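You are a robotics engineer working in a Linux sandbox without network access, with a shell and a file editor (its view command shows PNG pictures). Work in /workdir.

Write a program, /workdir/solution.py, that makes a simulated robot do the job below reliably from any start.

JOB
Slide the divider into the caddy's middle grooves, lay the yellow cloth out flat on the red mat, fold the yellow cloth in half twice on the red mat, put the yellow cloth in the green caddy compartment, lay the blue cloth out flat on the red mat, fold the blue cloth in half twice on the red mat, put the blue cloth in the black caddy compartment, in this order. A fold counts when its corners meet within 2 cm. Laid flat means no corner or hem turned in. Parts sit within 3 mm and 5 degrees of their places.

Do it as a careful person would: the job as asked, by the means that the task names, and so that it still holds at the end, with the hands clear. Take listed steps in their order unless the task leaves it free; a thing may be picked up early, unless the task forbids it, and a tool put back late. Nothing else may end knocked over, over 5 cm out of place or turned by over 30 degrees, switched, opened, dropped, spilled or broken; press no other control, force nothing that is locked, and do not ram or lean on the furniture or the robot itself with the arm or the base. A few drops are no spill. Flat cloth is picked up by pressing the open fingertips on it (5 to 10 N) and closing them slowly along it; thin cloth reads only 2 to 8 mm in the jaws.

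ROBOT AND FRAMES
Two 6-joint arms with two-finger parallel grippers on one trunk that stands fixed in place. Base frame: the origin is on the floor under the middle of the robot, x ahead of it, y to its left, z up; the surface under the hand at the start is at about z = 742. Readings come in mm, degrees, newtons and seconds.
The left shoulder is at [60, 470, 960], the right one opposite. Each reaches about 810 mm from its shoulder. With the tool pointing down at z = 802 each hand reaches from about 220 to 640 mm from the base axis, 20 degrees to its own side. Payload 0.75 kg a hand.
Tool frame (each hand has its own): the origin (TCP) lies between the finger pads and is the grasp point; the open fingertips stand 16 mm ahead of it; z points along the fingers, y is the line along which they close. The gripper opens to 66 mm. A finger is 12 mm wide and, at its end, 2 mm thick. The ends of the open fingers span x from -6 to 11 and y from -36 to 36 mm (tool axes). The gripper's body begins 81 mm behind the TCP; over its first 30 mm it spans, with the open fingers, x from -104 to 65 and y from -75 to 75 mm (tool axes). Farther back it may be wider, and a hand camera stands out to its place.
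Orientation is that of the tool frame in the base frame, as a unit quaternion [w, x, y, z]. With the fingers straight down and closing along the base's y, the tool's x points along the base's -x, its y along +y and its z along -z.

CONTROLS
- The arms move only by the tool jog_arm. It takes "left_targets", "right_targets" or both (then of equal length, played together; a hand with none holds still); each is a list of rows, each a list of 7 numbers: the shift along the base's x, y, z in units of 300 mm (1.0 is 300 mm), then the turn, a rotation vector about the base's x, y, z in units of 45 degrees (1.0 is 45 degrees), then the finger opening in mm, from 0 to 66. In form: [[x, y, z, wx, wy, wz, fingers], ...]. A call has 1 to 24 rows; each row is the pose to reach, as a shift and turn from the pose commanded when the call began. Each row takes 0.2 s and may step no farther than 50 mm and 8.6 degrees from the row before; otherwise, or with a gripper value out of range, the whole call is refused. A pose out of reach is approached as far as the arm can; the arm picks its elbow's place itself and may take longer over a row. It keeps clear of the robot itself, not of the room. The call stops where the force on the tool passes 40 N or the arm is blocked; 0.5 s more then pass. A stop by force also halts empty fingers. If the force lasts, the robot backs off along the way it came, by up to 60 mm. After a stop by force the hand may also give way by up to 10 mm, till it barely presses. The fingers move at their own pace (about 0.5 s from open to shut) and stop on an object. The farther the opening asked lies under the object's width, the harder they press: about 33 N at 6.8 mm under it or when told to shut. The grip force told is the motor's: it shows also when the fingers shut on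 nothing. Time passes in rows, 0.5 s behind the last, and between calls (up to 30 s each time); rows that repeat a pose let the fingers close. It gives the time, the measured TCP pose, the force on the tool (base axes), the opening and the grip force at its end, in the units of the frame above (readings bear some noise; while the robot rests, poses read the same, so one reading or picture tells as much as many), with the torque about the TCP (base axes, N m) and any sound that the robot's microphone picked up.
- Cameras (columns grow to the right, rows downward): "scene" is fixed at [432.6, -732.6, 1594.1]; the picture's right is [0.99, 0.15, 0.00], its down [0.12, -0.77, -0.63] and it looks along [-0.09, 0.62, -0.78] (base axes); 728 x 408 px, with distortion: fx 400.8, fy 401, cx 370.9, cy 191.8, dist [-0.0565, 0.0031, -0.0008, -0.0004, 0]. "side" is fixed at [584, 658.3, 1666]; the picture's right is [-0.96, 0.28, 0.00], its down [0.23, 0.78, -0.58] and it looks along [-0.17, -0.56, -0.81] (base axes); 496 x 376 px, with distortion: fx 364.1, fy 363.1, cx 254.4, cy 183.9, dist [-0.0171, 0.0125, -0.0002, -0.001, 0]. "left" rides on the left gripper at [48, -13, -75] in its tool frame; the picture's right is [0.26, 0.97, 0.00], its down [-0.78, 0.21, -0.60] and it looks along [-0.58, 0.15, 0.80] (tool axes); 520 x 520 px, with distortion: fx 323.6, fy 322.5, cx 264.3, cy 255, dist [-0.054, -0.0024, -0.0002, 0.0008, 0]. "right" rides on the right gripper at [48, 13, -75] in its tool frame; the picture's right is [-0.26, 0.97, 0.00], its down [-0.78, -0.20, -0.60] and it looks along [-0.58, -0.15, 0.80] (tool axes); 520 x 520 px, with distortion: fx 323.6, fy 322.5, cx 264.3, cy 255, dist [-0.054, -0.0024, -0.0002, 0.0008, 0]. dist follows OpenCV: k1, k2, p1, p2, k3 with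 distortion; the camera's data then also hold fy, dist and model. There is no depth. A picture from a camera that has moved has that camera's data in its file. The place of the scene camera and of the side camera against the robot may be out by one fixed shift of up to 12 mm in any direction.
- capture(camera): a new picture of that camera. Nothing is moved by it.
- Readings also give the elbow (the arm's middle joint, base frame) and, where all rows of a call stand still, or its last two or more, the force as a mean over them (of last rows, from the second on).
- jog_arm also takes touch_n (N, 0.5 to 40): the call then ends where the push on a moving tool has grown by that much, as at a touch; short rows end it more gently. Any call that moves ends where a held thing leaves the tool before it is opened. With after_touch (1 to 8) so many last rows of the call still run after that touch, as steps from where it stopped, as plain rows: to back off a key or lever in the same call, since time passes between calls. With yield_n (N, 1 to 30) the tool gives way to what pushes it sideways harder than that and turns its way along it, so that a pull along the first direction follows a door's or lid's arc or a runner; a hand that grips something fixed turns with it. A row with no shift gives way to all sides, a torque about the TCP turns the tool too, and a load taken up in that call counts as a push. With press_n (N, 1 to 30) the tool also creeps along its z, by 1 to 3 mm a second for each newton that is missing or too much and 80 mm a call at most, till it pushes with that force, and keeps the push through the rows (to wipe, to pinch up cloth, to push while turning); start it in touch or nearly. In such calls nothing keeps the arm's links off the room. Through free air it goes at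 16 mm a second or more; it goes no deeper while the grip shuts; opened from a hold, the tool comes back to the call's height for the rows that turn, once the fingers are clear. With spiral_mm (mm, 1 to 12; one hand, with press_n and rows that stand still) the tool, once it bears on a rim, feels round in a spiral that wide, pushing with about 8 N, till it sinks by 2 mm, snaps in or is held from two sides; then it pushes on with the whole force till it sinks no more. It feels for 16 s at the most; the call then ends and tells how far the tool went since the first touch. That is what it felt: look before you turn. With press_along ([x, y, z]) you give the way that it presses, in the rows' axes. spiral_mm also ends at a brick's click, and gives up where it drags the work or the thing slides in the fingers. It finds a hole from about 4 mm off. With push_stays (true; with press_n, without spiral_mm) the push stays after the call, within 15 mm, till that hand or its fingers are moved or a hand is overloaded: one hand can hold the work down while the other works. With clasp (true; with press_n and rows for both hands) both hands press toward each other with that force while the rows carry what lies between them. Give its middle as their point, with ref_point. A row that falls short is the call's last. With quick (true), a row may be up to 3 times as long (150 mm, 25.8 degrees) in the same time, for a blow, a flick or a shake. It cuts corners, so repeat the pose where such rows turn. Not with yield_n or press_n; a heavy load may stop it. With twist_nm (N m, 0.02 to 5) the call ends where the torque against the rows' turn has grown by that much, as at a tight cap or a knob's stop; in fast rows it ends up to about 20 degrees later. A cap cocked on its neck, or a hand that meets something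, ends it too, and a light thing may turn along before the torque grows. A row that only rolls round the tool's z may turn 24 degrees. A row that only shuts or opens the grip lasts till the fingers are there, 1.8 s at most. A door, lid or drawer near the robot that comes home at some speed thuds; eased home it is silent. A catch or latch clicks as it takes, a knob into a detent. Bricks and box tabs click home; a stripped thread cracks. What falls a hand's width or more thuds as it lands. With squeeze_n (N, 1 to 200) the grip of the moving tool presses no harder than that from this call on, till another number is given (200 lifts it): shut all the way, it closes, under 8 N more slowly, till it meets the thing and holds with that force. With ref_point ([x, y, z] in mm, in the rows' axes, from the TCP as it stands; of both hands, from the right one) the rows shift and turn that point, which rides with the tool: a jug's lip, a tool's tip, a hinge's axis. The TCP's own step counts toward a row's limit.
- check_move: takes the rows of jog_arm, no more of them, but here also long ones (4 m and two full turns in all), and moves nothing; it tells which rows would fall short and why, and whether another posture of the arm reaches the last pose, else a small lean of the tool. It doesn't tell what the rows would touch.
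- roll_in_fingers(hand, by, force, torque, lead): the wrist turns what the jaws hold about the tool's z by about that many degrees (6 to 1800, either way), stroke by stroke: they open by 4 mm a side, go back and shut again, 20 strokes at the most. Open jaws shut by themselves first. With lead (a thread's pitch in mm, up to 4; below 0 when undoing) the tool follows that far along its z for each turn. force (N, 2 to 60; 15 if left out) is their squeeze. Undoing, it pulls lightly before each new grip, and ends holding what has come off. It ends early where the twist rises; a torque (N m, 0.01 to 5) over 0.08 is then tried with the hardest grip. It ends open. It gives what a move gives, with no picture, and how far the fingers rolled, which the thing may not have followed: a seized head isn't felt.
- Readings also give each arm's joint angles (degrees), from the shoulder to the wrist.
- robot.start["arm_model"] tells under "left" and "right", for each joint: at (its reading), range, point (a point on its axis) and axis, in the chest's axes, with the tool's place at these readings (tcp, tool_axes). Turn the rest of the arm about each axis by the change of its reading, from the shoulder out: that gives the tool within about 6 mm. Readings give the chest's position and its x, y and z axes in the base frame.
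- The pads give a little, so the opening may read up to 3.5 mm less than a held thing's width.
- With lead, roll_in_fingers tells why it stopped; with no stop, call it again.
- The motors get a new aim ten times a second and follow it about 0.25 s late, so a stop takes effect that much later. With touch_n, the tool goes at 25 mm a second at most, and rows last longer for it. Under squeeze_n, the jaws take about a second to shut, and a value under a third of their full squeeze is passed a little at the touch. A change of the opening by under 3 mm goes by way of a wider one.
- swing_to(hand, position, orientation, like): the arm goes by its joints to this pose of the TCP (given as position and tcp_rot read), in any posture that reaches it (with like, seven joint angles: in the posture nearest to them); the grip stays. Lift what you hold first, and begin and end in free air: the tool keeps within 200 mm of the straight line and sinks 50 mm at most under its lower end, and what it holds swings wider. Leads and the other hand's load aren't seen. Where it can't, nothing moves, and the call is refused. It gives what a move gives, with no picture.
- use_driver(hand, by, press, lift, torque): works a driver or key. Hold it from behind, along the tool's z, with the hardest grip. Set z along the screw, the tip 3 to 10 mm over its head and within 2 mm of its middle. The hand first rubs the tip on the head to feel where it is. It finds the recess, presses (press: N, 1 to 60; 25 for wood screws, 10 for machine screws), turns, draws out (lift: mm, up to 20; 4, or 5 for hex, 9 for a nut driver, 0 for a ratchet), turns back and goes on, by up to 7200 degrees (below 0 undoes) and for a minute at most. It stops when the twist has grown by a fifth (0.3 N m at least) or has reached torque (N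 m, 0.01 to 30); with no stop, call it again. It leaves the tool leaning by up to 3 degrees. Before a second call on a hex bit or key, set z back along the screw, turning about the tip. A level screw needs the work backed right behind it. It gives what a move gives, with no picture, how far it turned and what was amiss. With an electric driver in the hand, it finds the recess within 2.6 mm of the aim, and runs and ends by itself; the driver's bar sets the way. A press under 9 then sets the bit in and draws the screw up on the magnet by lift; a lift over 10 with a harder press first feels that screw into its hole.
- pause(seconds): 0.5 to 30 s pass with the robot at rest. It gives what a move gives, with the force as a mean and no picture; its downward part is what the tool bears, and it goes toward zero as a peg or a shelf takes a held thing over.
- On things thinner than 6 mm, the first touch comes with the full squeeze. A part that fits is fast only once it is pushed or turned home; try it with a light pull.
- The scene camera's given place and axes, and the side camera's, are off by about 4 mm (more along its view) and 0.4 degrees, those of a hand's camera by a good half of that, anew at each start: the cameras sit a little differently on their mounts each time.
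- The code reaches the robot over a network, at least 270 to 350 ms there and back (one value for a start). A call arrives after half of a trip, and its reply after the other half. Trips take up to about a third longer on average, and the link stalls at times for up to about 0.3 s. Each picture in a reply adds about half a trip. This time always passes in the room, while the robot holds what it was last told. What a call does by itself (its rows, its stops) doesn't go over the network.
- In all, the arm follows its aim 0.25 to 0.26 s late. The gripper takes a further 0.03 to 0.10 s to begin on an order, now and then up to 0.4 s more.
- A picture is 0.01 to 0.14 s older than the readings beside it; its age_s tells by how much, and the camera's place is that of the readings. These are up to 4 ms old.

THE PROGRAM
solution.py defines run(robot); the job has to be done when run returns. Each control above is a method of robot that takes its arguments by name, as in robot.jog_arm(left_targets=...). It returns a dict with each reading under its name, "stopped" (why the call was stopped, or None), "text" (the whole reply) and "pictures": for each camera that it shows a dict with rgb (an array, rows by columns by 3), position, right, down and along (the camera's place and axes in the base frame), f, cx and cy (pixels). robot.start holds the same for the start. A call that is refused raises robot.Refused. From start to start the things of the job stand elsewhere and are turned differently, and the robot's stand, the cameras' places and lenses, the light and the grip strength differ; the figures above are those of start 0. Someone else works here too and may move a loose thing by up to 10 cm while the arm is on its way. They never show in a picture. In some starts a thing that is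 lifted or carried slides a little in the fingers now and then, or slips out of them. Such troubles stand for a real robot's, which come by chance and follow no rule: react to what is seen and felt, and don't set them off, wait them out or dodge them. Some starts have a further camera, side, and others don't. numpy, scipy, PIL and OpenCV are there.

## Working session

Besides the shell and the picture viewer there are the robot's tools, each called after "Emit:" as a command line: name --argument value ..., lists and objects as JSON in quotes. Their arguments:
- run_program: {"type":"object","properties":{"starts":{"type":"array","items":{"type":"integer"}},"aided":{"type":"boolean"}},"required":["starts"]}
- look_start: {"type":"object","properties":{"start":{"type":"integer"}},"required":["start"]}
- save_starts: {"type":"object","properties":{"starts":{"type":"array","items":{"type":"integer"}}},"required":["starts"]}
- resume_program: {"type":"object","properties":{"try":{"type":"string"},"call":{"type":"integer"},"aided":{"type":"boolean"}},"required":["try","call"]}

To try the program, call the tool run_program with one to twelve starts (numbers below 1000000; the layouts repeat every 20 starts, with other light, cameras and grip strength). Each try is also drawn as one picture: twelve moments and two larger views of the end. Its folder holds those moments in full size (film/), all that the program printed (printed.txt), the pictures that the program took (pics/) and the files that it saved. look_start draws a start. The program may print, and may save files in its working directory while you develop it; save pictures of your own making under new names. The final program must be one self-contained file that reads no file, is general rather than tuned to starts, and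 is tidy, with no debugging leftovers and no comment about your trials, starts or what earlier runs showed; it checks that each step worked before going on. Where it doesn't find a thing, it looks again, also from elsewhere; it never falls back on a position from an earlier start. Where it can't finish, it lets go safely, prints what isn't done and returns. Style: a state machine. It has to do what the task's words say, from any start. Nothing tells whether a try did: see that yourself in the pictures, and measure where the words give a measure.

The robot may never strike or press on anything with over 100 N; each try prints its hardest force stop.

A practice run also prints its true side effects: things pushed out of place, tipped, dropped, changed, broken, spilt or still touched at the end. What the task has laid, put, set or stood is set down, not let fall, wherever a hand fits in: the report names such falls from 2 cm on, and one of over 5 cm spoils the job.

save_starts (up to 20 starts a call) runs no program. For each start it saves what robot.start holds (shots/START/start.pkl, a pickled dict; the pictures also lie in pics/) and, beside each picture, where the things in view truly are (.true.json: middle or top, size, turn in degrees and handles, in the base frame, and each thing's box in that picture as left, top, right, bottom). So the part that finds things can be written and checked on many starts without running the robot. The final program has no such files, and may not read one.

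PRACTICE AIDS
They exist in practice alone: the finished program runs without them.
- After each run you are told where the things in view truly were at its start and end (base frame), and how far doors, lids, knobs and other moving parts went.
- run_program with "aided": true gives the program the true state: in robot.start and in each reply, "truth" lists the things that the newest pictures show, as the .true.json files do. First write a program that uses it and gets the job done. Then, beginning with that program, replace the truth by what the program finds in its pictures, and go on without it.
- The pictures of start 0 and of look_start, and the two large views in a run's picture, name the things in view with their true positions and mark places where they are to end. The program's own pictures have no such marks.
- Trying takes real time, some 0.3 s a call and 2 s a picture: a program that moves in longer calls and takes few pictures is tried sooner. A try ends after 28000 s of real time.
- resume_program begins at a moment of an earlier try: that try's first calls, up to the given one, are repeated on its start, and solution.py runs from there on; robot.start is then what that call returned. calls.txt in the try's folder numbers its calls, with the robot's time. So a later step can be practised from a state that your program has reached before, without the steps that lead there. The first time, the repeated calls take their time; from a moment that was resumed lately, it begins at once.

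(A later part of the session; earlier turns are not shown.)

```bash
cd /workdir; cat src/f_cloth_job.py
```

```text
# ---------------------------------------------------------------- the work on one cloth

PINCH_TRIES = ((0.3, 7), (1.3, 10), (-1.0, 10))


def lookout(rig, mat, hand, x=10, y=205, z=1025, yaw=127):
    """A pose high on the hand's own side of the mat, its camera looking inward."""
    side = SIDE[hand]
    return rig.arms[hand].leaning(at(mat.world([x, y * side]), z), mat.yaw - yaw * side, grip=OPEN)


class ClothJob(Machine):
    FIRST = "inspect"
    LIMITS = dict(inspect=70, search=5, fetch=5, take_any=16, draw_out=20, take_tail=24, take_neighbour=24, smooth=18,
                  unroll=16, pull=16, fold_once=8, check_once=8, fold_twice=7, check_twice=10, stow=6, check_stowed=4)

    def __init__(self, rig, mat, caddy, colour, side):
        self.rig, self.mat, self.caddy, self.colour, self.side = rig, mat, caddy, colour, side
        self.views, self.chart = [], None
        self.missed = []
        self.holder, self.last, self.smoothed, self.slid = None, None, 0, 0
        self.lane = mat.origin[1] / 2

    @property
    def compartment(self):
        return self.caddy.world([self.side * Caddy.COMPARTMENT, 0])

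    # -- looking

    def see(self, poses, fixed=False):
        for hand in poses:
            self.rig.untangle(hand)
        self.rig.move(poses)
        self.views = [self.rig.look(hand, self.mat) for hand in poses]
        self.views += [self.rig.look(camera) for camera in self.rig.fixed if fixed]
        self.chart = Chart(self.mat, self.colour, self.views)
        return self.chart.area > 3000

    def see_mat(self, **place):
        return self.see({hand: lookout(self.rig, self.mat, hand, **place) for hand in HANDS})

    def is_on_mat(self):
        return (np.abs(self.mat.local(self.chart.outline()[0])) < MAT_HALF + 3).all()

    def is_flat(self):
        quad = Quad(self.chart)
        return (self.is_on_mat() and quad.free > 0.85 and quad.sides.min() > CLOTH - 11
                and self.chart.area > 0.965 * CLOTH ** 2 and quad.missing.max() < 9 and quad.ragged < 9)

    def best_corner(self, hand, cost):
        def total(corner):
            return corner.doubt + cost(corner) + 1.5 * sum(length(corner.tip - tip) < 25 for tip in self.missed)

        corners = [corner for corner in self.chart.corners()
                   if corner_pinch(self.rig, hand, corner, corner.inward, OPEN, 0) is not None]
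        return min(corners, key=total, default=None)

    def near_corners(self):
        """The two ends of the hem nearest to the robot, if the cloth lies mostly open."""
        if self.chart.area < 0.68 * CLOTH ** 2:
            return None
        corners = self.chart.corners()
        ends = {hand: min(corners, key=lambda corner: length(corner.tip - spot) + 4 * corner.doubt)
                for hand, spot in zip(HANDS, Quad(self.chart).corners)}
        return ends if 215 < length(ends["left"].tip - ends["right"].tip) < CLOTH + 20 else None

    # -- taking hold

    def take(self, corners, closings, opening, turn_by, depth):
        """Pinch corners, aiming again from just above them. Gives whether all are held."""
        rig, hands = self.rig, list(corners)

        def aim(hand, attempt):
            corner = corners[hand]
            closing = closings[hand] if attempt < 2 else left_of(closings[hand]) + closings[hand]
            pose = corner_pinch(rig, hand, corner, closing, opening, turn_by, depth + 5 * attempt)
            if pose and length(pose.lean) > 8:
                return corner_pinch(rig, hand, corner, closing, opening, turn_by, depth + 5 * attempt + 4) or pose
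            return pose

        for attempt, (tilt, press) in enumerate(PINCH_TRIES):
            aims = {hand: aim(hand, attempt) for hand in corners}
            if None in aims.values() or rig.move({hand: viewing(pose) for hand, pose in aims.items()}):
                break
            closer = Chart(self.mat, self.colour, self.views + [rig.look(hand, self.mat) for hand in corners])
            if closer.area < 3000 or not attempt and closer.has_left(self.chart):
                return False
            seen = closer.corners()
            for hand, corner in corners.items():
                again = min(seen, key=lambda other: length(other.tip - corner.tip) + 4 * other.doubt, default=corner)
                corners[hand] = again if length(again.tip - corner.tip) < (40 if attempt else 25) else corner
            aims = {hand: aim(hand, attempt) or pose for hand, pose in aims.items()}
            if pinch(rig, {hand: tilted(pose, toward(rig.arms[hand].radial(pose.tip)), tilt)
                           for hand, pose in aims.items()}, press=press):
                self.missed = []
                return True
            corners = {hand: corner for hand, corner in corners.items() if not rig.holds(hand)}
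            unpinch(rig, dict.fromkeys(corners, np.zeros(2)), opening)
        self.missed += [corner.tip for corner in corners.values()]
        let_go(rig, [hand for hand in hands if rig.holds(hand)], opening)
        return False

    def take_along_hem(self, hand, corner, opening, turn_by, depth):
        longer = max(corner.runs, key=lambda end: length(end - corner.tip))
        return self.take({hand: corner}, {hand: unit(longer - corner.tip)}, opening, turn_by, depth)

    def start_again(self):
        let_go(self.rig, [hand for hand in HANDS if self.rig.arms[hand].grip == 0], OPEN)
        return "inspect"

    def held_gap(self):
        return length((self.rig.pose("left").tip - self.rig.pose("right").tip)[:2])

    # -- states

    def inspect(self):
        if not (self.see_mat() and self.is_on_mat()):
            self.views += [self.rig.look(camera) for camera in self.rig.fixed]
            rough = Chart(self.mat, self.colour, self.views)
            x, y = self.mat.local(rough.middle) if rough.area > 3000 else (30, 320)
            self.chart = rough
            if y > 150:
                self.see({"left": lookout(self.rig, self.mat, "left", x - 20, y + 60, 1025, 90)}, fixed=True)
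            if self.chart.area < 3000:
                return "search"
        quad = Quad(self.chart)
        last, self.last = self.last, None
        if self.is_flat():
            return "fold_once"
        if self.near_corners() is None:
            return "take_any"
        if last == "smooth":
            return "unroll"
        if last == "unroll" and self.chart.area > 0.88 * CLOTH ** 2:
            return "pull"
        if last == "pull" and self.chart.area > 0.93 * CLOTH ** 2 and self.slid < 2:
            return "unroll"
        return "smooth" if self.smoothed < 3 and quad.sides[0] > CLOTH - 60 else "take_any"

    def search(self):
        """Look for the cloth farther off, on both sides."""
        rig = self.rig
        x, y = 90 * toward(135 * self.visits["search"]) + [0, 340]
        if self.see({"left": lookout(rig, self.mat, "left", x, y, 1060, 70)}, fixed=True):
            return "fetch"
        caddy, self.views = see_caddy(rig, self.mat, self.caddy, self.visits["search"] - 1)
        self.caddy = caddy or self.caddy
        self.chart = Chart(self.caddy, self.colour, self.views, Caddy.FLOOR + 3)
        return "fetch" if self.chart.area > 3000 else "inspect"

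    def fetch(self):
        """Pinch the cloth wherever there is room for the fingers, and bring it to the middle of the mat."""
        rig, chart = self.rig, self.chart
        spots = chart.mat.world(np.argwhere(chart.mask) + chart.LOW)
        local = np.abs(self.caddy.local(spots))
        room = np.minimum(np.abs((Caddy.HALF - local).min(axis=1)), np.where(local[:, 1] < 140, local[:, 0], 99))
        depth = ndimage.distance_transform_edt(chart.mask)[chart.mask]
        spot = spots[np.argmax(np.minimum(depth, 45) - 3 * np.maximum(45 - room, 0) - spots[:, 0] / 50)]
        hand = "left" if self.mat.local(spot)[1] > 0 else "right"
        pose = pinch_at(rig, hand, spot, toward(rig.arms[hand].radial(spot) + 90), PINCH + 8, z=Caddy.FLOOR + 4)
        if pose and not rig.move({hand: pose.but(by=120 * UP)}) and pinch(rig, {hand: pose}, press=9):
            far, near = self.mat.world([20, -SIDE[hand] * 20]), self.mat.world([-60, SIDE[hand] * 70])
            rig.move({hand: [Pose(at(xy, z), pose.yaw, grip=0) for xy, z in
                             ((spot, 1080), (far, 1080), (far, 950), (near, 790))]}, step=36)
        return self.start_again()

    def take_any(self):
        """Take the corner that looks most like a single layer."""
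        self.holder = "left" if self.mat.local(self.chart.middle)[1] > 30 else "right"
        corner = self.best_corner(self.holder, lambda c: -min(length(end - c.tip) for end in c.runs) / 80)
        if corner is None:
            return "fetch"
        self.smoothed = 0
        taken = self.take_along_hem(self.holder, corner, OPEN, wrap(-70 * SIDE[self.holder] - heading(corner.inward)), 14)
        return "draw_out" if taken else "inspect"

    def draw_out(self):
        """Drag the cloth out from the one hand that holds it, so that a corner trails behind."""
        rig, hand, (x, y) = self.rig, self.holder, self.mat.origin
        arm, now = rig.arms[hand], rig.pose(hand)
        start, end = np.array({"left": [(470, -110), (290, y + 280)], "right": [(490, 95), (285, y - 215)]}[hand])
        low = 765 if hand == "left" else 805
        here = now.tip[:2]
        stations = [(here, 950), ((here + start) / 2, 1150), (start, 1150)]
        stations += [(start + share * (end - start), max(z, low))
                     for share, z in ((0.12, 1090), (0.45, 920), (0.72, 800), (1, 765))]
        twist = np.clip(now.yaw - arm.radial(here), -150, 150)
        way = [Pose(at(xy, z), arm.radial(xy) + twist, grip=0) for xy, z in stations]
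        return "take_tail" if not rig.move({hand: way}, step=40) and rig.holds(hand) else self.start_again()

    def take_tail(self):
        """Take the trailing corner too and lay the cloth down between both hands; the first then lets go."""
        hand, anchor = OTHER[self.holder], self.rig.pose(self.holder).tip[:2]
        place = (0, 60, 1010, 90) if hand == "right" else (40, 160, 1010, 105)
        if not self.see({hand: lookout(self.rig, self.mat, hand, *place)}, fixed=True):
            return self.start_again()
        corner = self.best_corner(hand, lambda c: -length(c.tip - anchor) / 25)
        if corner is None or length(corner.tip - anchor) < 200 or len(self.missed) > 2:
            return self.start_again()
        diagonal = min(length(end - corner.tip) for end in corner.runs) > 55
        if not (self.take({hand: corner}, {hand: corner.inward}, PINCH + 4, 0, 17) if diagonal
                else self.take_along_hem(hand, corner, PINCH, 0, 17)):
            return "take_tail"
        if not lay(self.rig, np.array([282, self.mat.origin[1] + 20]), 90, self.held_gap(), 250, 330):
            return self.start_again()
        let_go(self.rig, [self.holder], OPEN)
        self.holder = hand
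        return "take_neighbour"

    def take_neighbour(self):
        """Take the trailing tip, which is a corner next to the held one, and lay the cloth open."""
        hand, anchor = OTHER[self.holder], self.rig.pose(self.holder).tip[:2]
        if not self.see({hand: lookout(self.rig, self.mat, hand, 30, 130, 1010, 110)}, fixed=True):
            return self.start_again()

        def outer_hem(corner):
            return max(corner.runs, key=lambda end: unit(end - corner.tip) @ unit(corner.tip - anchor)) - corner.tip

        def cost(corner):
            fits = corner.tip[0] - anchor[0] > 150 and 200 < length(corner.tip - anchor) < CLOTH + 10
            return (length(outer_hem(corner)) < 90) * 0.7 + (not fits) * 9 - (corner.tip[0] - anchor[0] - 200) / 100

        corner = self.best_corner(hand, cost)
        if corner is None or corner.doubt + cost(corner) > 2.7 or len(self.missed) > 2:
            self.missed = []
            return "draw_out"
        turn_by = wrap(90 - heading(SIDE[hand] * (corner.tip - anchor)))
        if not (self.take({hand: corner}, {hand: unit(outer_hem(corner))}, PINCH, turn_by, 14)
                if length(outer_hem(corner)) >= 90 else self.take_along_hem(hand, corner, PINCH, turn_by, 14)):
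            return "take_neighbour"
        span = np.clip(self.held_gap(), CLOTH - 2 * PINCH + 20, CLOTH - 24)
        lay(self.rig, np.array([598, self.lane]), 90, span, 275, -355)
        self.last = "open"
        return self.start_again()

    def smooth(self):
        """Lift the cloth by its near hem and draw it flat."""
        corners = self.near_corners()
        hem = corners["left"].tip - corners["right"].tip
        self.smoothed += 1
        if not self.take(corners, dict.fromkeys(HANDS, left_of(unit(hem))), PINCH, wrap(90 - heading(hem)), 12):
            return "inspect"
        if not lay(self.rig, np.array([284, self.lane]), 90, self.held_gap(), 262, 350):
            return self.start_again()
        let_go(self.rig, HANDS, PINCH + 12)
        self.last, self.slid = "smooth", 0
        return "inspect"

    def shortfall(self):
        """By how much the cloth is shorter than it should be from its near hem to its far one."""
        quad = Quad(self.chart)
        lines = np.linspace(quad.corners[0], quad.corners[1], 31)[1:-1]
        steps = np.arange(-40, 360)[:, None] * unit(quad.middles[2] - quad.middles[0])
        return CLOTH - min(self.chart.covers(start + steps).sum() for start in lines[1:-1])

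    def slide_by_side(self, side, distance):
        """Slide the cloth by two of its corners, outward over the side between them."""
        shape = Folded(self.chart)
        outward = -shape.inwards[side]
        along = left_of(outward)
        ends = [(shape.tips[side] + 24 * (along - outward), distance * outward - 5 * along),
                (shape.tips[(side + 1) % 4] - 24 * (along + outward), distance * outward + 5 * along)]
        ends.sort(key=lambda end: -end[0][1])
        sweep(self.rig, *({hand: end[k] for hand, end in zip(HANDS, ends)} for k in (0, 1)))

    def unroll(self):
        """Slide the cloth away from its tucked hem, which clings to the mat and rolls out."""
        room = 640 - self.chart.outline()[0][:, 0].max()
        self.slide_by_side(2, max(min(2 * self.shortfall() + 10, room), 20))
        self.last, self.slid = "unroll", self.slid + 1
        return "inspect"

    def pull(self):
        """Slide the cloth back, which draws the last wrinkles out."""
        reaches = self.chart.outline()[0][:, 0]
        wanted = max(2 * self.shortfall() + 10, reaches.max() - self.mat.origin[0] - MAT_HALF[0] + 30)
        self.slide_by_side(0, max(min(wanted, reaches.min() - 265), 20))
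        self.last = "pull"
        return "inspect"

    def pinch_crease(self, poses, shifts=None):
        """Come down on two points of a middle line and pinch them. Gives whether both are held."""
        rig = self.rig
        apart = {hand: unit(pose.tip - poses[OTHER[hand]].tip) * 3 * max(length(p.lean) for p in poses.values())
                 for hand, pose in poses.items()}
        if rig.move({hand: [pose.but(by=150 * UP + apart[hand]), pose.but(by=100 * UP)] for hand, pose in poses.items()}):
            return False
        if Chart(self.mat, self.colour, [rig.look(hand, self.mat) for hand in HANDS]).has_left(self.chart):
            return False
        for tilt, press in PINCH_TRIES:
            if pinch(rig, {hand: tilted(pose, toward(rig.arms[hand].radial(pose.tip)), tilt * (hand not in (shifts or {})))
                           for hand, pose in poses.items() if not rig.holds(hand)}, shifts, press):
                return True
            unpinch(rig, {hand: np.zeros(2) for hand in HANDS if not rig.holds(hand)}, PINCH)
        return False

    def fold_once(self):
        """Lift the cloth by the ends of its middle line, and lay the hanging halves down together."""
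        right, left = Quad(self.chart).middles[1::2]
        inward = 12 * unit(left - right)
        poses = crease_pinches(self.rig, left - inward, right + inward, PINCH)
        end = np.array([self.mat.origin[0] / 2 + 220, 100])
        if not (poses and self.pinch_crease(poses) and lay(self.rig, end, 8, self.held_gap() + V['stretch'], 140, 195, 20)):
            return self.start_again()
        let_go(self.rig, HANDS, 22, MAT_Z + 11, 14 * toward(98))
        return "check_once"

    def check_once(self):
        if not self.see_mat():
            return "inspect"
        shape = Folded(self.chart)
        return "fold_twice" if shape.sides[::2].max() < 162 and shape.sides[1::2].min() > 270 else "inspect"

    def fold_twice(self):
        """The same across the doubled cloth, whose open side is taken by its edge."""
        rig, shape = self.rig, Folded(self.chart)
        hem, crease = shape.middles[1], shape.middles[3]
        inward = unit(crease - hem)
        right = edge_pinch(rig, "right", hem, inward, V['bite'], V['tilt'])
        if right is None:
            return "inspect"
        shift, tip = inward * (right.grip / 2 + 5), at(crease - 20 * inward, MAT_Z + 3)
        for lean in range(18, 40, 3):
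            left = Pose(tip, heading(inward), -lean * inward, PINCH).with_tip_at(tip)
            if rig.clearance({"left": left, "right": right.but(by=at(shift, 0))}) > 6:
                break
        span = length(crease - hem) - 20 - V['bite'] + V['stretch2']
        if not (self.pinch_crease({"left": left, "right": right}, {"right": shift})
                and lay(rig, np.array([V['end'], -10]), 90, span, 140, V['travel'], 15, 25)):
            return self.start_again()
        let_go(rig, HANDS, 22, MAT_Z + 10, (-10, 0), 22)
        return "check_twice"

    def check_twice(self):
        if not self.see_mat(x=0, y=150, z=930, yaw=90):
            return "inspect"
        return "stow" if Folded(self.chart).sides.max() < 166 else "inspect"

    def stow(self):
        """Lift the packet by the middle of its last crease, and lay it into the compartment."""
        rig, shape = self.rig, Folded(self.chart)
        rig.move({"left": lookout(rig, self.mat, "left")})
        self.caddy = see_caddy(rig, self.mat, self.caddy)[0] or self.caddy
        edge, inward, way = shape.middles[0], shape.inwards[0], toward(90 + wrap(self.caddy.yaw, 180))
        turn_by = wrap(heading(way) - heading(-inward))
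        pose = edge_pinch(rig, "right", edge, inward, 30, 7, turn_by)
        if pose is None or rig.move({"right": viewing(pose)}):
            return "inspect"
        if Chart(self.mat, self.colour, [rig.look("right", self.mat)]).has_left(self.chart):
            return "check_twice"
        if not pinch(rig, {"right": pose}, {"right": inward * (pose.grip / 2 + 4)}):
            let_go(rig, ["right"], PINCH)
            return "check_twice"
        now = rig.pose("right")

        def station(along, height, tilt=0):
            tip = at(self.compartment + along * way, Caddy.FLOOR + height)
            return Pose(tip, now.yaw + turn_by, -tilt * way, 0).with_tip_at(tip)

        rig.move({"right": [now.but(by=at(inward * 25, 90), lean=(0, 0)), now.but(by=at(inward * 50, 190), lean=(0, 0)),
                            station(-140, 190)]}, step=34, rest=2)
        if rig.holds("right"):
            rig.move({"right": [station(-140, 135), station(-65, 122), station(0, 60, 10), station(40, 24, 20),
                                station(58, 14, 20)]}, step=22)
        let_go(rig, ["right"], 26, Caddy.FLOOR + 12 if rig.holds("right") else np.inf, 8 * way)
        return "check_stowed"

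    def check_stowed(self):
        rig = self.rig
        rig.move({"right": rig.pose("right").but(by=60 * UP, grip=OPEN)})
        rig.move({"right": rig.arms["right"].aiming(at(self.compartment - [0, 25], Caddy.FLOOR), 90, -2, 380)})
        self.views = [rig.look("right")]
        self.chart = Chart(self.caddy, self.colour, self.views, Caddy.FLOOR + 4)
        if self.chart.area < 3000:
            return "inspect"
        return "done" if Folded(self.chart).sides.max() < 175 and self.chart.area > 17000 else "fetch"
```

```bash
cd /workdir; cat dev/e14.py dev/hook.py dev/watch.py dev/build.sh; cat src/e1_handling.py src/e2_machine.py src/g_job.py
```

```text
watching('check_once', [(1, 60), (2, 120)])
def experiment(robot):
    k = start_number(robot) % 12
    V.update(stretch2=[18, 30][k % 2], bite=[35, 27][k // 2 % 2])
    global CLOCK; CLOCK = 620
    say('variant', V)
    _run(robot)


# ---- development hooks
import pickle, time, traceback, os, json, glob, sys
np.set_printoptions(suppress=True, precision=1, linewidth=170)
STATE = ['start']
def stack_tag():
    names = []; f = sys._getframe(1)
    while f:
        names.append(f.f_code.co_name); f = f.f_back
    skip = {'stack_tag', 'call', 'jog', 'move', 'look', 'picture', '_logged_look', '_logged_jog', '_logged_move', 'wrapped', 'work', 'run', 'experiment', '<module>', '<listcomp>', '<dictcomp>', 'snap', 'see_mat', 'take_along_hem', 'lay_by_near_hem', 'slide_by_side', '_run'}
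    names = names[:names.index('work')] if 'work' in names else names[:6]
    names = [n for n in names if n not in skip][::-1]
    return STATE[0] + ' ' + '.'.join(names[1:])
class Logged:
    def __init__(s, robot):
        s._r = robot; s.start = robot.start; s.Refused = robot.Refused; s.log = []; s.n = 0; s.t0 = time.time(); s.last = robot.start; s.tag = ''
    def __getattr__(s, name):
        f = getattr(s._r, name)
        def call(**kw):
            t = time.time()
            rep = f(**kw); s.n += 1; tag = stack_tag() + s.tag
            if name == 'capture':
                s.log.append(('cap', kw['camera'], dict(rep, reading=s.last, tag=tag, n=s.n)))
            else:
                if 'clock' in rep: s.last = rep
                s.log.append((name, kw, dict(rep, tag=tag, n=s.n, real=time.time() - t)))
            return rep
        return call
def say(*more):
    with open('trace.txt', 'a') as f: print(*more, file=f)
_jog = Rig.jog
def _logged_jog(rig, rows, **k):
    before = rig.reading['clock']; out = _jog(rig, rows, **k); r = rig.reading
    say('#%d %s t=%.1f n%d' % (rig.robot.n, stack_tag(), r['clock'], len(list(rows.values())[0])), (r['stopped'] or '')[:80], 'REACH' if 'out of reach' in r['text'] else '',
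        *['| %s tip%s aim%s yaw%.0f lean%s F%s o%.1f g%.0f' % (h[0], rig.pose(h).tip, rig.arms[h].true_of(rows[h][-1]).tip, rig.pose(h).yaw, rig.pose(h).lean.round(), np.array(r[h + '_contact_force']).round(), r[h + '_opening'], r[h + '_gripper_force']) for h in rows])
    return out
Rig.jog = _logged_jog
_move0 = Rig.move
def _logged_move(rig, *a, **k):
    out = _move0(rig, *a, **k)
    if out: say('   MOVE', stack_tag(), out[:200])
    return out
Rig.move = _logged_move
_look = Rig.look
def _logged_look(self, camera, *a, **k):
    v = _look(self, camera, *a, **k)
    p = self.robot.log[-1][2]['pictures'][camera]
    p['raw'] = {k: p[k] for k in ('position', 'right', 'down', 'along')}
    p['position'] = v.position; p['right'], p['down'], p['along'] = v.axes; p['cast'] = v.cast
    return v
Rig.look = _logged_look
def snap(rig, cams, tag):
    rig.robot.tag = ' ' + tag
    for c in cams: rig.look(c)
    rig.robot.tag = ''
def start_number(robot):
    return int(os.getcwd().split('start')[-1].split('_')[0])
def checkpoint(rig, name, **extra):
    pickle.dump(dict(arms={h: a.__dict__ for h, a in rig.arms.items()}, fixed=rig.fixed, casts=rig.casts, n=rig.robot.n, **extra), open('cp_%s.pkl' % name, 'wb'))
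def wrap_states(cls):
    for name in [n for n in cls.LIMITS if hasattr(cls, n)]:
        def make(name, f):
            def wrapped(self):
                STATE[0] = '%s:%s%d' % (getattr(self, 'colour', 'd')[0], name, self.visits[name])
                if self.rig.reading['clock'] > globals().get('CLOCK', 1e9) + (100 if re.search('fold|check|stow', name) else 0):
                    say('== CLOCK'); self.visits[name] = 999; return name
                out = f(self); more = ''
                if name in ('inspect', 'check_once', 'check_twice', 'check_stowed') and self.chart is not None and self.chart.area > 3000:
                    q = Quad(self.chart)
                    more = '%dk %s m%.0f r%.0f' % (self.chart.area // 1000, q.sides.round().astype(int), q.missing.max(), q.ragged)
                    if name != 'inspect':
                        fo = Folded(self.chart); more = '%.1fk %s b%s' % (self.chart.area / 1000, fo.sides.round().astype(int), np.round(fo.bulges).astype(int))
                    say('   corners', q.corners.round().tolist(), 'free %.2f' % q.free)
                say('==', STATE[0], '->', out, 't=%.0f real=%.0f' % (self.rig.reading['clock'], time.time() - self.rig.robot.t0), more)
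                return out
            return wrapped
        setattr(cls, name, make(name, getattr(cls, name)))
for _c in Machine.__subclasses__(): wrap_states(_c)
_cal = Rig.calibrate
def _logged_cal(rig, mat):
    _cal(rig, mat); say('calibrated', mat.origin, rig.arms['left'].errors, rig.arms['right'].errors, rig.fixed); checkpoint(rig, 'start', mat=mat.__dict__)
Rig.calibrate = _logged_cal
_run = globals().get('run')
def run(robot):
    robot = Logged(robot)
    try:
        (globals().get('experiment') or _run)(robot)
    except Exception:
        traceback.print_exc(file=open('trace.txt', 'a')); print(traceback.format_exc()[-600:])
    finally:
        pickle.dump(robot.log, open('log.pkl', 'wb'))

_let_go = let_go
def let_go(rig, hands, *a, **k):
    if any(s in STATE[0] for s in ('fold_twice', 'stow')) and hands: snap(rig, list(hands), 'held')
    _let_go(rig, hands, *a, **k)
_move = Rig.move
def wrapped(rig, ways, step=44.0, rest=0, **k):
    out = _move(rig, ways, step, rest, **k)
    if rest and any(s in STATE[0] for s in ('fold_twice', 'stow')): snap(rig, list(rig.fixed) + (['left'] if 'stow' in STATE[0] else []), 'hang')
    return out
Rig.move = wrapped
_pinch = pinch
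def pinch(rig, poses, shifts=None, press=7):
    out = _pinch(rig, poses, shifts, press)
    say('PINCH', STATE[0], out, [(h, rig.opening(h), rig.squeeze(h)) for h in poses])
    if shifts: snap(rig, list(poses), 'shut')
    return out
def close_up(rig, tip, yaw):
    pose = rig.arms['right'].leaning(at(tip - 40 * toward(yaw), 785), yaw, grip=OPEN)
    rig.move({'right': [pose.but(by=80 * UP), pose]}); snap(rig, ['right'], 'closeup')
    rig.move({'right': pose.but(by=80 * UP)})
def watching(name, tips):
    f = getattr(ClothJob, name)
    def wrapped(self):
        out = f(self)
        if self.chart.area > 3000:
            for k, yaw in tips: close_up(self.rig, Folded(self.chart).tips[k], yaw)
        return out
    setattr(ClothJob, name, wrapped)
watching('check_twice', [(2, 135)])
#!/bin/bash
# build.sh [experiment.py ...]: concatenates src (and the hooks with an experiment) into solution.py
cd /workdir
if [ -n "$1" ]; then cat src/*.py dev/hook.py "$@" > solution.py; else cat src/*.py > solution.py; fi
python3 -m py_compile solution.py && date


# ---------------------------------------------------------------- pinching and laying cloth

CLOTH = 296.0
PINCH = 48.0


def pinch_at(rig, hand, xy, closing, opening, turn_by=0.0, z=MAT_Z):
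    """The pose for a pinch there that leaves the wrist room to turn by so much, or None."""
    arm = rig.arms[hand]
    liked = arm.radial(xy) - np.clip(turn_by / 2, -70, 70)
    off = wrap(heading(closing) + 90 - liked, 180)
    for yaw in (liked + off, liked + off - math.copysign(180, off)):
        pose = arm.leaning(at(xy, z + 1), yaw, level=True, grip=opening)
        if pose and arm.within_turn(xy, yaw) == yaw and (
                not rig.holds(OTHER[hand]) or rig.clearance({hand: pose}) > 5):
            return pose
    return None


def tilted(pose, way, degrees):
    """The pose with the fingertip on that side lower than the other."""
    closing = unit(pose.matrix[:2, 1])
    return pose.but(lean=pose.lean - degrees * closing * np.sign(closing @ way)).with_tip_at(pose.tip)


def edge_pinch(rig, hand, edge, inward, bite, tilt, turn_by=0.0):
    """A pinch with one fingertip on the mat, which takes all the layers at an edge, or None."""
    opening = bite + 13
    pose = pinch_at(rig, hand, edge + inward * (bite - opening / 2), inward, opening, turn_by)
    return pose and tilted(pose, -inward, tilt)


def corner_pinch(rig, hand, corner, closing, opening, turn_by, depth=12.0):
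    """A pinch so deep inside a corner, along a hem or the diagonal, as near to a direction as the arm can do it."""
    angle = math.radians(np.clip(corner.angle, 20, 170))
    choices = [(corner.tip + corner.inward * depth * min(1 / math.sin(angle / 2), 2.0), corner.inward)]
    for k, hem in enumerate(corner.edges):
        inside = left_of(hem) * (1 - 2 * k)
        choices.append((corner.tip + depth * inside + hem * (depth + np.clip(depth / math.tan(angle), 0, 18)), hem))
    poses = (pinch_at(rig, hand, outer + way * opening / 2, way, opening, turn_by)
             for outer, way in sorted(choices, key=lambda choice: -abs(choice[1] @ closing)))
    return next((pose for pose in poses if pose is not None), None)


def viewing(pose):
    """The pose drawn back so that its camera sees the place of the pinch."""
    return pose.but(by=pose.matrix @ [25, 0, -115])


def inward_lean(gap):
    """How far the fingertips of two hands lean toward each other to keep the grippers apart."""
    return float(np.clip((190 - gap) / 4, 0, 25))


def crease_pinches(rig, left_spot, right_spot, opening):
    """Pinches across a line at two of its points, or None."""
    poses = {}
    lean = inward_lean(length(left_spot - right_spot))
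    for hand, spot, other in (("left", left_spot, right_spot), ("right", right_spot, left_spot)):
        arm, inward = rig.arms[hand], unit(other - spot)
        tip = at(spot, MAT_Z + 1)
        pose = Pose(tip, heading(inward) + (180 if lean else 0), lean * inward, opening).with_tip_at(tip)
        extra = arm.least_lean(arm.read_of(pose), inward, 38 - lean)
        if extra is None:
            return None
        total = lean + extra + min(extra, 2)
        poses[hand] = pose.but(lean=total * inward).with_tip_at(tip + at(inward, 0.3) * min(total, 5))
    return poses


def touch_down(rig, poses):
    """Set the fingertips on the cloth, making up for the arm's lag on the last stretch."""
    if rig.move({hand: pose.but(by=22 * UP) for hand, pose in poses.items()}, step=36):
        return False
    misses = {hand: (pose.tip - rig.pose(hand).tip) * [1, 1, 0] for hand, pose in poses.items()}
    if max(map(length, misses.values())) > 16:
        return False
    for share in (0.7, 0.3, 0):
        if rig.move({hand: pose.but(by=UP + share * misses[hand]) for hand, pose in poses.items()}, step=12):
            return False
        poses = {hand: pose for hand, pose in poses.items() if rig.pose(hand).tip[2] > pose.tip[2] + 7}
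        if not poses:
            break
    return True


def pressed_lag(rig, hand, shift):
    """By how much pressing fingertips stay behind in a shift: only the turn of the whole arm lags."""
    sideways = toward(rig.arms[hand].radial(rig.pose(hand).position) + 90)
    return 14 * sideways * np.clip(sideways @ shift / 6, -1, 1)


def sweep(rig, spots, shifts):
    """Press the fingertips on the cloth and slide it over the mat."""
    poses = {}
    for hand, spot in spots.items():
        outermost = max((spot, spot + shifts[hand]), key=lambda xy: length(xy - rig.arms[hand].shoulder[:2]))
        pose = rig.arms[hand].leaning(at(outermost, MAT_Z + 1), -SIDE[hand] * 60, grip=3.0)
        if pose is None:
            return
        poses[hand] = pose.with_tip_at(at(spot, MAT_Z + 1))
    if rig.move({hand: pose.but(by=70 * UP) for hand, pose in poses.items()}) or not touch_down(rig, poses):
        return
    count = math.ceil(max(map(length, shifts.values())) / 9)
    rows = {}
    for hand, shift in shifts.items():
        lag = pressed_lag(rig, hand, shift)
        rows[hand] = [rig.read(hand)] * 3 + [rig.read(hand).but(by=at(shift * k / count + lag * min(k / 2, 1), 0))
                                             for k in range(1, count + 1)]
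    rig.jog(rows, press_n=4, press_along=[0, 0, -1])
    rig.move({hand: rig.pose(hand).but(by=70 * UP) for hand in poses})


V = dict(stretch=18, stretch2=25, bite=35, tilt=3.5, travel=195, end=345)


def pinch(rig, poses, shifts=None, press=7):
    """Press the open fingertips on the cloth and close them, shifting meanwhile. Gives whether all hold it."""
    if not touch_down(rig, poses):
        return False
    rows = {}
    for hand, pose in poses.items():
        shift = (shifts or {}).get(hand, np.zeros(2))
        lag = pressed_lag(rig, hand, shift)
        rows[hand] = [rig.read(hand).but(grip=pose.grip * (1 - share), by=at(share * shift + min(3 * share, 1) * lag, 0))
                      for share in np.r_[np.zeros(6), np.arange(1, 7) / 6, 1, 1]]
    rig.jog(rows, press_n=press, press_along=[0, 0, -1], squeeze_n=40)
    for _ in range(2):
        if any(rig.opening(hand) > 7 for hand in poses):
            rig.jog({hand: [rig.read(hand)] * 2 for hand in poses}, press_n=7, press_along=[0, 0, -1])
    slack = [hand for hand in poses if rig.squeeze(hand) < 15 and rig.opening(hand) > 0.6]
    if slack:
        rig.jog({hand: [rig.read(hand).but(grip=grip) for grip in (rig.opening(hand) + 1.5, 0, 0)] for hand in slack})
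    return all(map(rig.holds, poses))


def unpinch(rig, shifts, opening):
    """Open the fingers while they press and slide, which draws the pinched ridge flat, and lift them."""
    shares = (0, 0, 0.2, 0.4, 0.6, 0.8, 1, 1)
    rig.jog({hand: [rig.read(hand).but(grip=opening * share, by=at(shift * share, 0)) for share in shares]
             for hand, shift in shifts.items()}, press_n=6, press_along=[0, 0, -1])
    rig.move({hand: rig.pose(hand).but(by=50 * UP) for hand in shifts})


def lay(rig, end, chord, span, drop, travel, tilt=0.0, lean=0.0):
    """Let the cloth hang between both hands, and lay it down by drawing it along to an end.

    The line from the right hand to the left turns to the heading chord. A travel above zero goes
    to the left of that line. Gives whether both hands still hold.
    """
    now = {hand: rig.pose(hand) for hand in HANDS}
    line = (now["left"].tip - now["right"].tip)[:2]
    middle = now["right"].tip[:2] + line / 2
    turn_by = wrap(chord - heading(line))
    path = travel * toward(chord + 90)
    start = end - path

    def pose(hand, spot, height, turned, gap, tilted):
        arm, across = rig.arms[hand], SIDE[hand] * toward(heading(line) + turned * turn_by)
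        tip = at(spot + across * gap / 2, MAT_Z + height)
        yaw = arm.within_turn(tip, now[hand].yaw + turned * turn_by)
        return Pose(tip, yaw, -(lean or inward_lean(gap)) * across - tilted * tilt * unit(path), 0).with_tip_at(tip)

    top = drop + 35
    rise = [(middle, 100, 0.1, min(length(line), span) - 6, 0), ((middle + start) / 2, top, 0.7, span - 8, 0),
            (start, top, 1, span - 6, 0)]
    fall = [(start + share * path, height, 1, span - 4, share)
            for share, height in ((0.13, 0.95 * drop), (0.48, 0.45 * drop), (0.8, 0.08 * drop + 16), (1, 11))]
    for stations, step, rest in ((rise, 40, 2), (fall, 20 + drop / 18, 0)):
        stopped = rig.move({hand: [pose(hand, *station) for station in stations] for hand in HANDS}, step, rest)
        if stopped or not all(map(rig.holds, HANDS)):
            return False
    return True


def let_go(rig, hands, opening, z=MAT_Z + 4, away=(0.0, 0.0), outward=0.0):
    """Bring the fingertips down to a height, open them, and draw them out of the cloth."""
    ways = {}
    for hand in hands:
        now = rig.pose(hand)
        upright = now.but(lean=(0, 0)) if now.tip[2] > z + 60 else now
        down = upright.with_tip_at(at(now.tip, min(z, now.tip[2])))
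        aside = at(np.add(away, (0, SIDE[hand] * outward)), 0)
        ways[hand] = [down, down.but(grip=opening), down.but(grip=opening),
                      down.but(grip=opening, by=aside - (20 - outward / 2) * down.matrix[:, 2]),
                      down.but(grip=opening, by=aside + 30 * UP - 45 * down.matrix[:, 2])]
    if ways:
        rig.move(ways, step=36)


# ---------------------------------------------------------------- state machines

class Machine:
    """States are methods that give the name of the next state; each may be entered only so often."""

    FIRST = None
    LIMITS = {}

    def work(self):
        """Gives whether the machine came to its goal."""
        self.visits = dict.fromkeys(self.LIMITS, 0)
        state = self.FIRST
        while state != "done":
            self.visits[state] += 1
            if self.visits[state] > self.LIMITS[state]:
                return False
            state = getattr(self, state)()
        return True


# ---------------------------------------------------------------- the whole job

class Job(Machine):
    FIRST = "find_mat"
    LIMITS = dict(find_mat=5, set_divider=1, stow_yellow=1, stow_blue=1, give_up=0)
    STEPS = dict(set_divider="sliding the divider into the caddy's middle grooves",
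                 stow_yellow="laying out, folding and stowing the yellow cloth",
                 stow_blue="laying out, folding and stowing the blue cloth")

    def __init__(self, rig):
        self.rig = rig
        self.mat = self.caddy = self.green_side = None
        self.to_do = dict(self.STEPS)

    def after(self, state, worked):
        if not worked:
            return "give_up"
        del self.to_do[state]
        return next(iter(self.to_do), "done")

    def find_mat(self):
        rig, attempt = self.rig, self.visits["find_mat"] - 1
        if attempt:
            rig.move({hand: Pose([380 - 20 * attempt, side * 330, 1060], -side * (45 + 15 * attempt))
                      for hand, side in SIDE.items()})
        mats = [find_mat(rig.picture(camera)) for camera in (HANDS if attempt > 1 else rig.fixed)]
        mats = [mat for mat in mats if mat]
        if not mats:
            return "find_mat"
        self.mat = Frame(np.mean([mat.origin for mat in mats], axis=0), np.mean([mat.yaw for mat in mats]))
        rig.calibrate(self.mat)
        return "set_divider"

    def set_divider(self):
        job = DividerJob(self.rig, self.mat)
        worked = job.work()
        self.caddy, self.green_side = job.caddy, job.green_side
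        return self.after("set_divider", worked)

    def stow_yellow(self):
        return self.after("stow_yellow", ClothJob(self.rig, self.mat, self.caddy, "yellow", self.green_side).work())

    def stow_blue(self):
        return self.after("stow_blue", ClothJob(self.rig, self.mat, self.caddy, "blue", -self.green_side).work())


def run(robot):
    rig = Rig(robot)
    job = Job(rig)
    try:
        job.work()
    except robot.Refused as refusal:
        print("A move was refused:", refusal)
    let_go(rig, [hand for hand in HANDS if rig.arms[hand].grip == 0], OPEN)
    for hand in HANDS:
        rig.park(hand)
    print("Not done: " + "; ".join(job.to_do.values()) if job.to_do else "The job is done.")
```

```bash
cd /workdir; dev/build.sh dev/watch.py dev/e14.py; df -h . | tail -1; du -sh runs
```

```text
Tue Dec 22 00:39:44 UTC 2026
/dev/vda        252G  8.5G   73G  11% /
7.0G	runs
```

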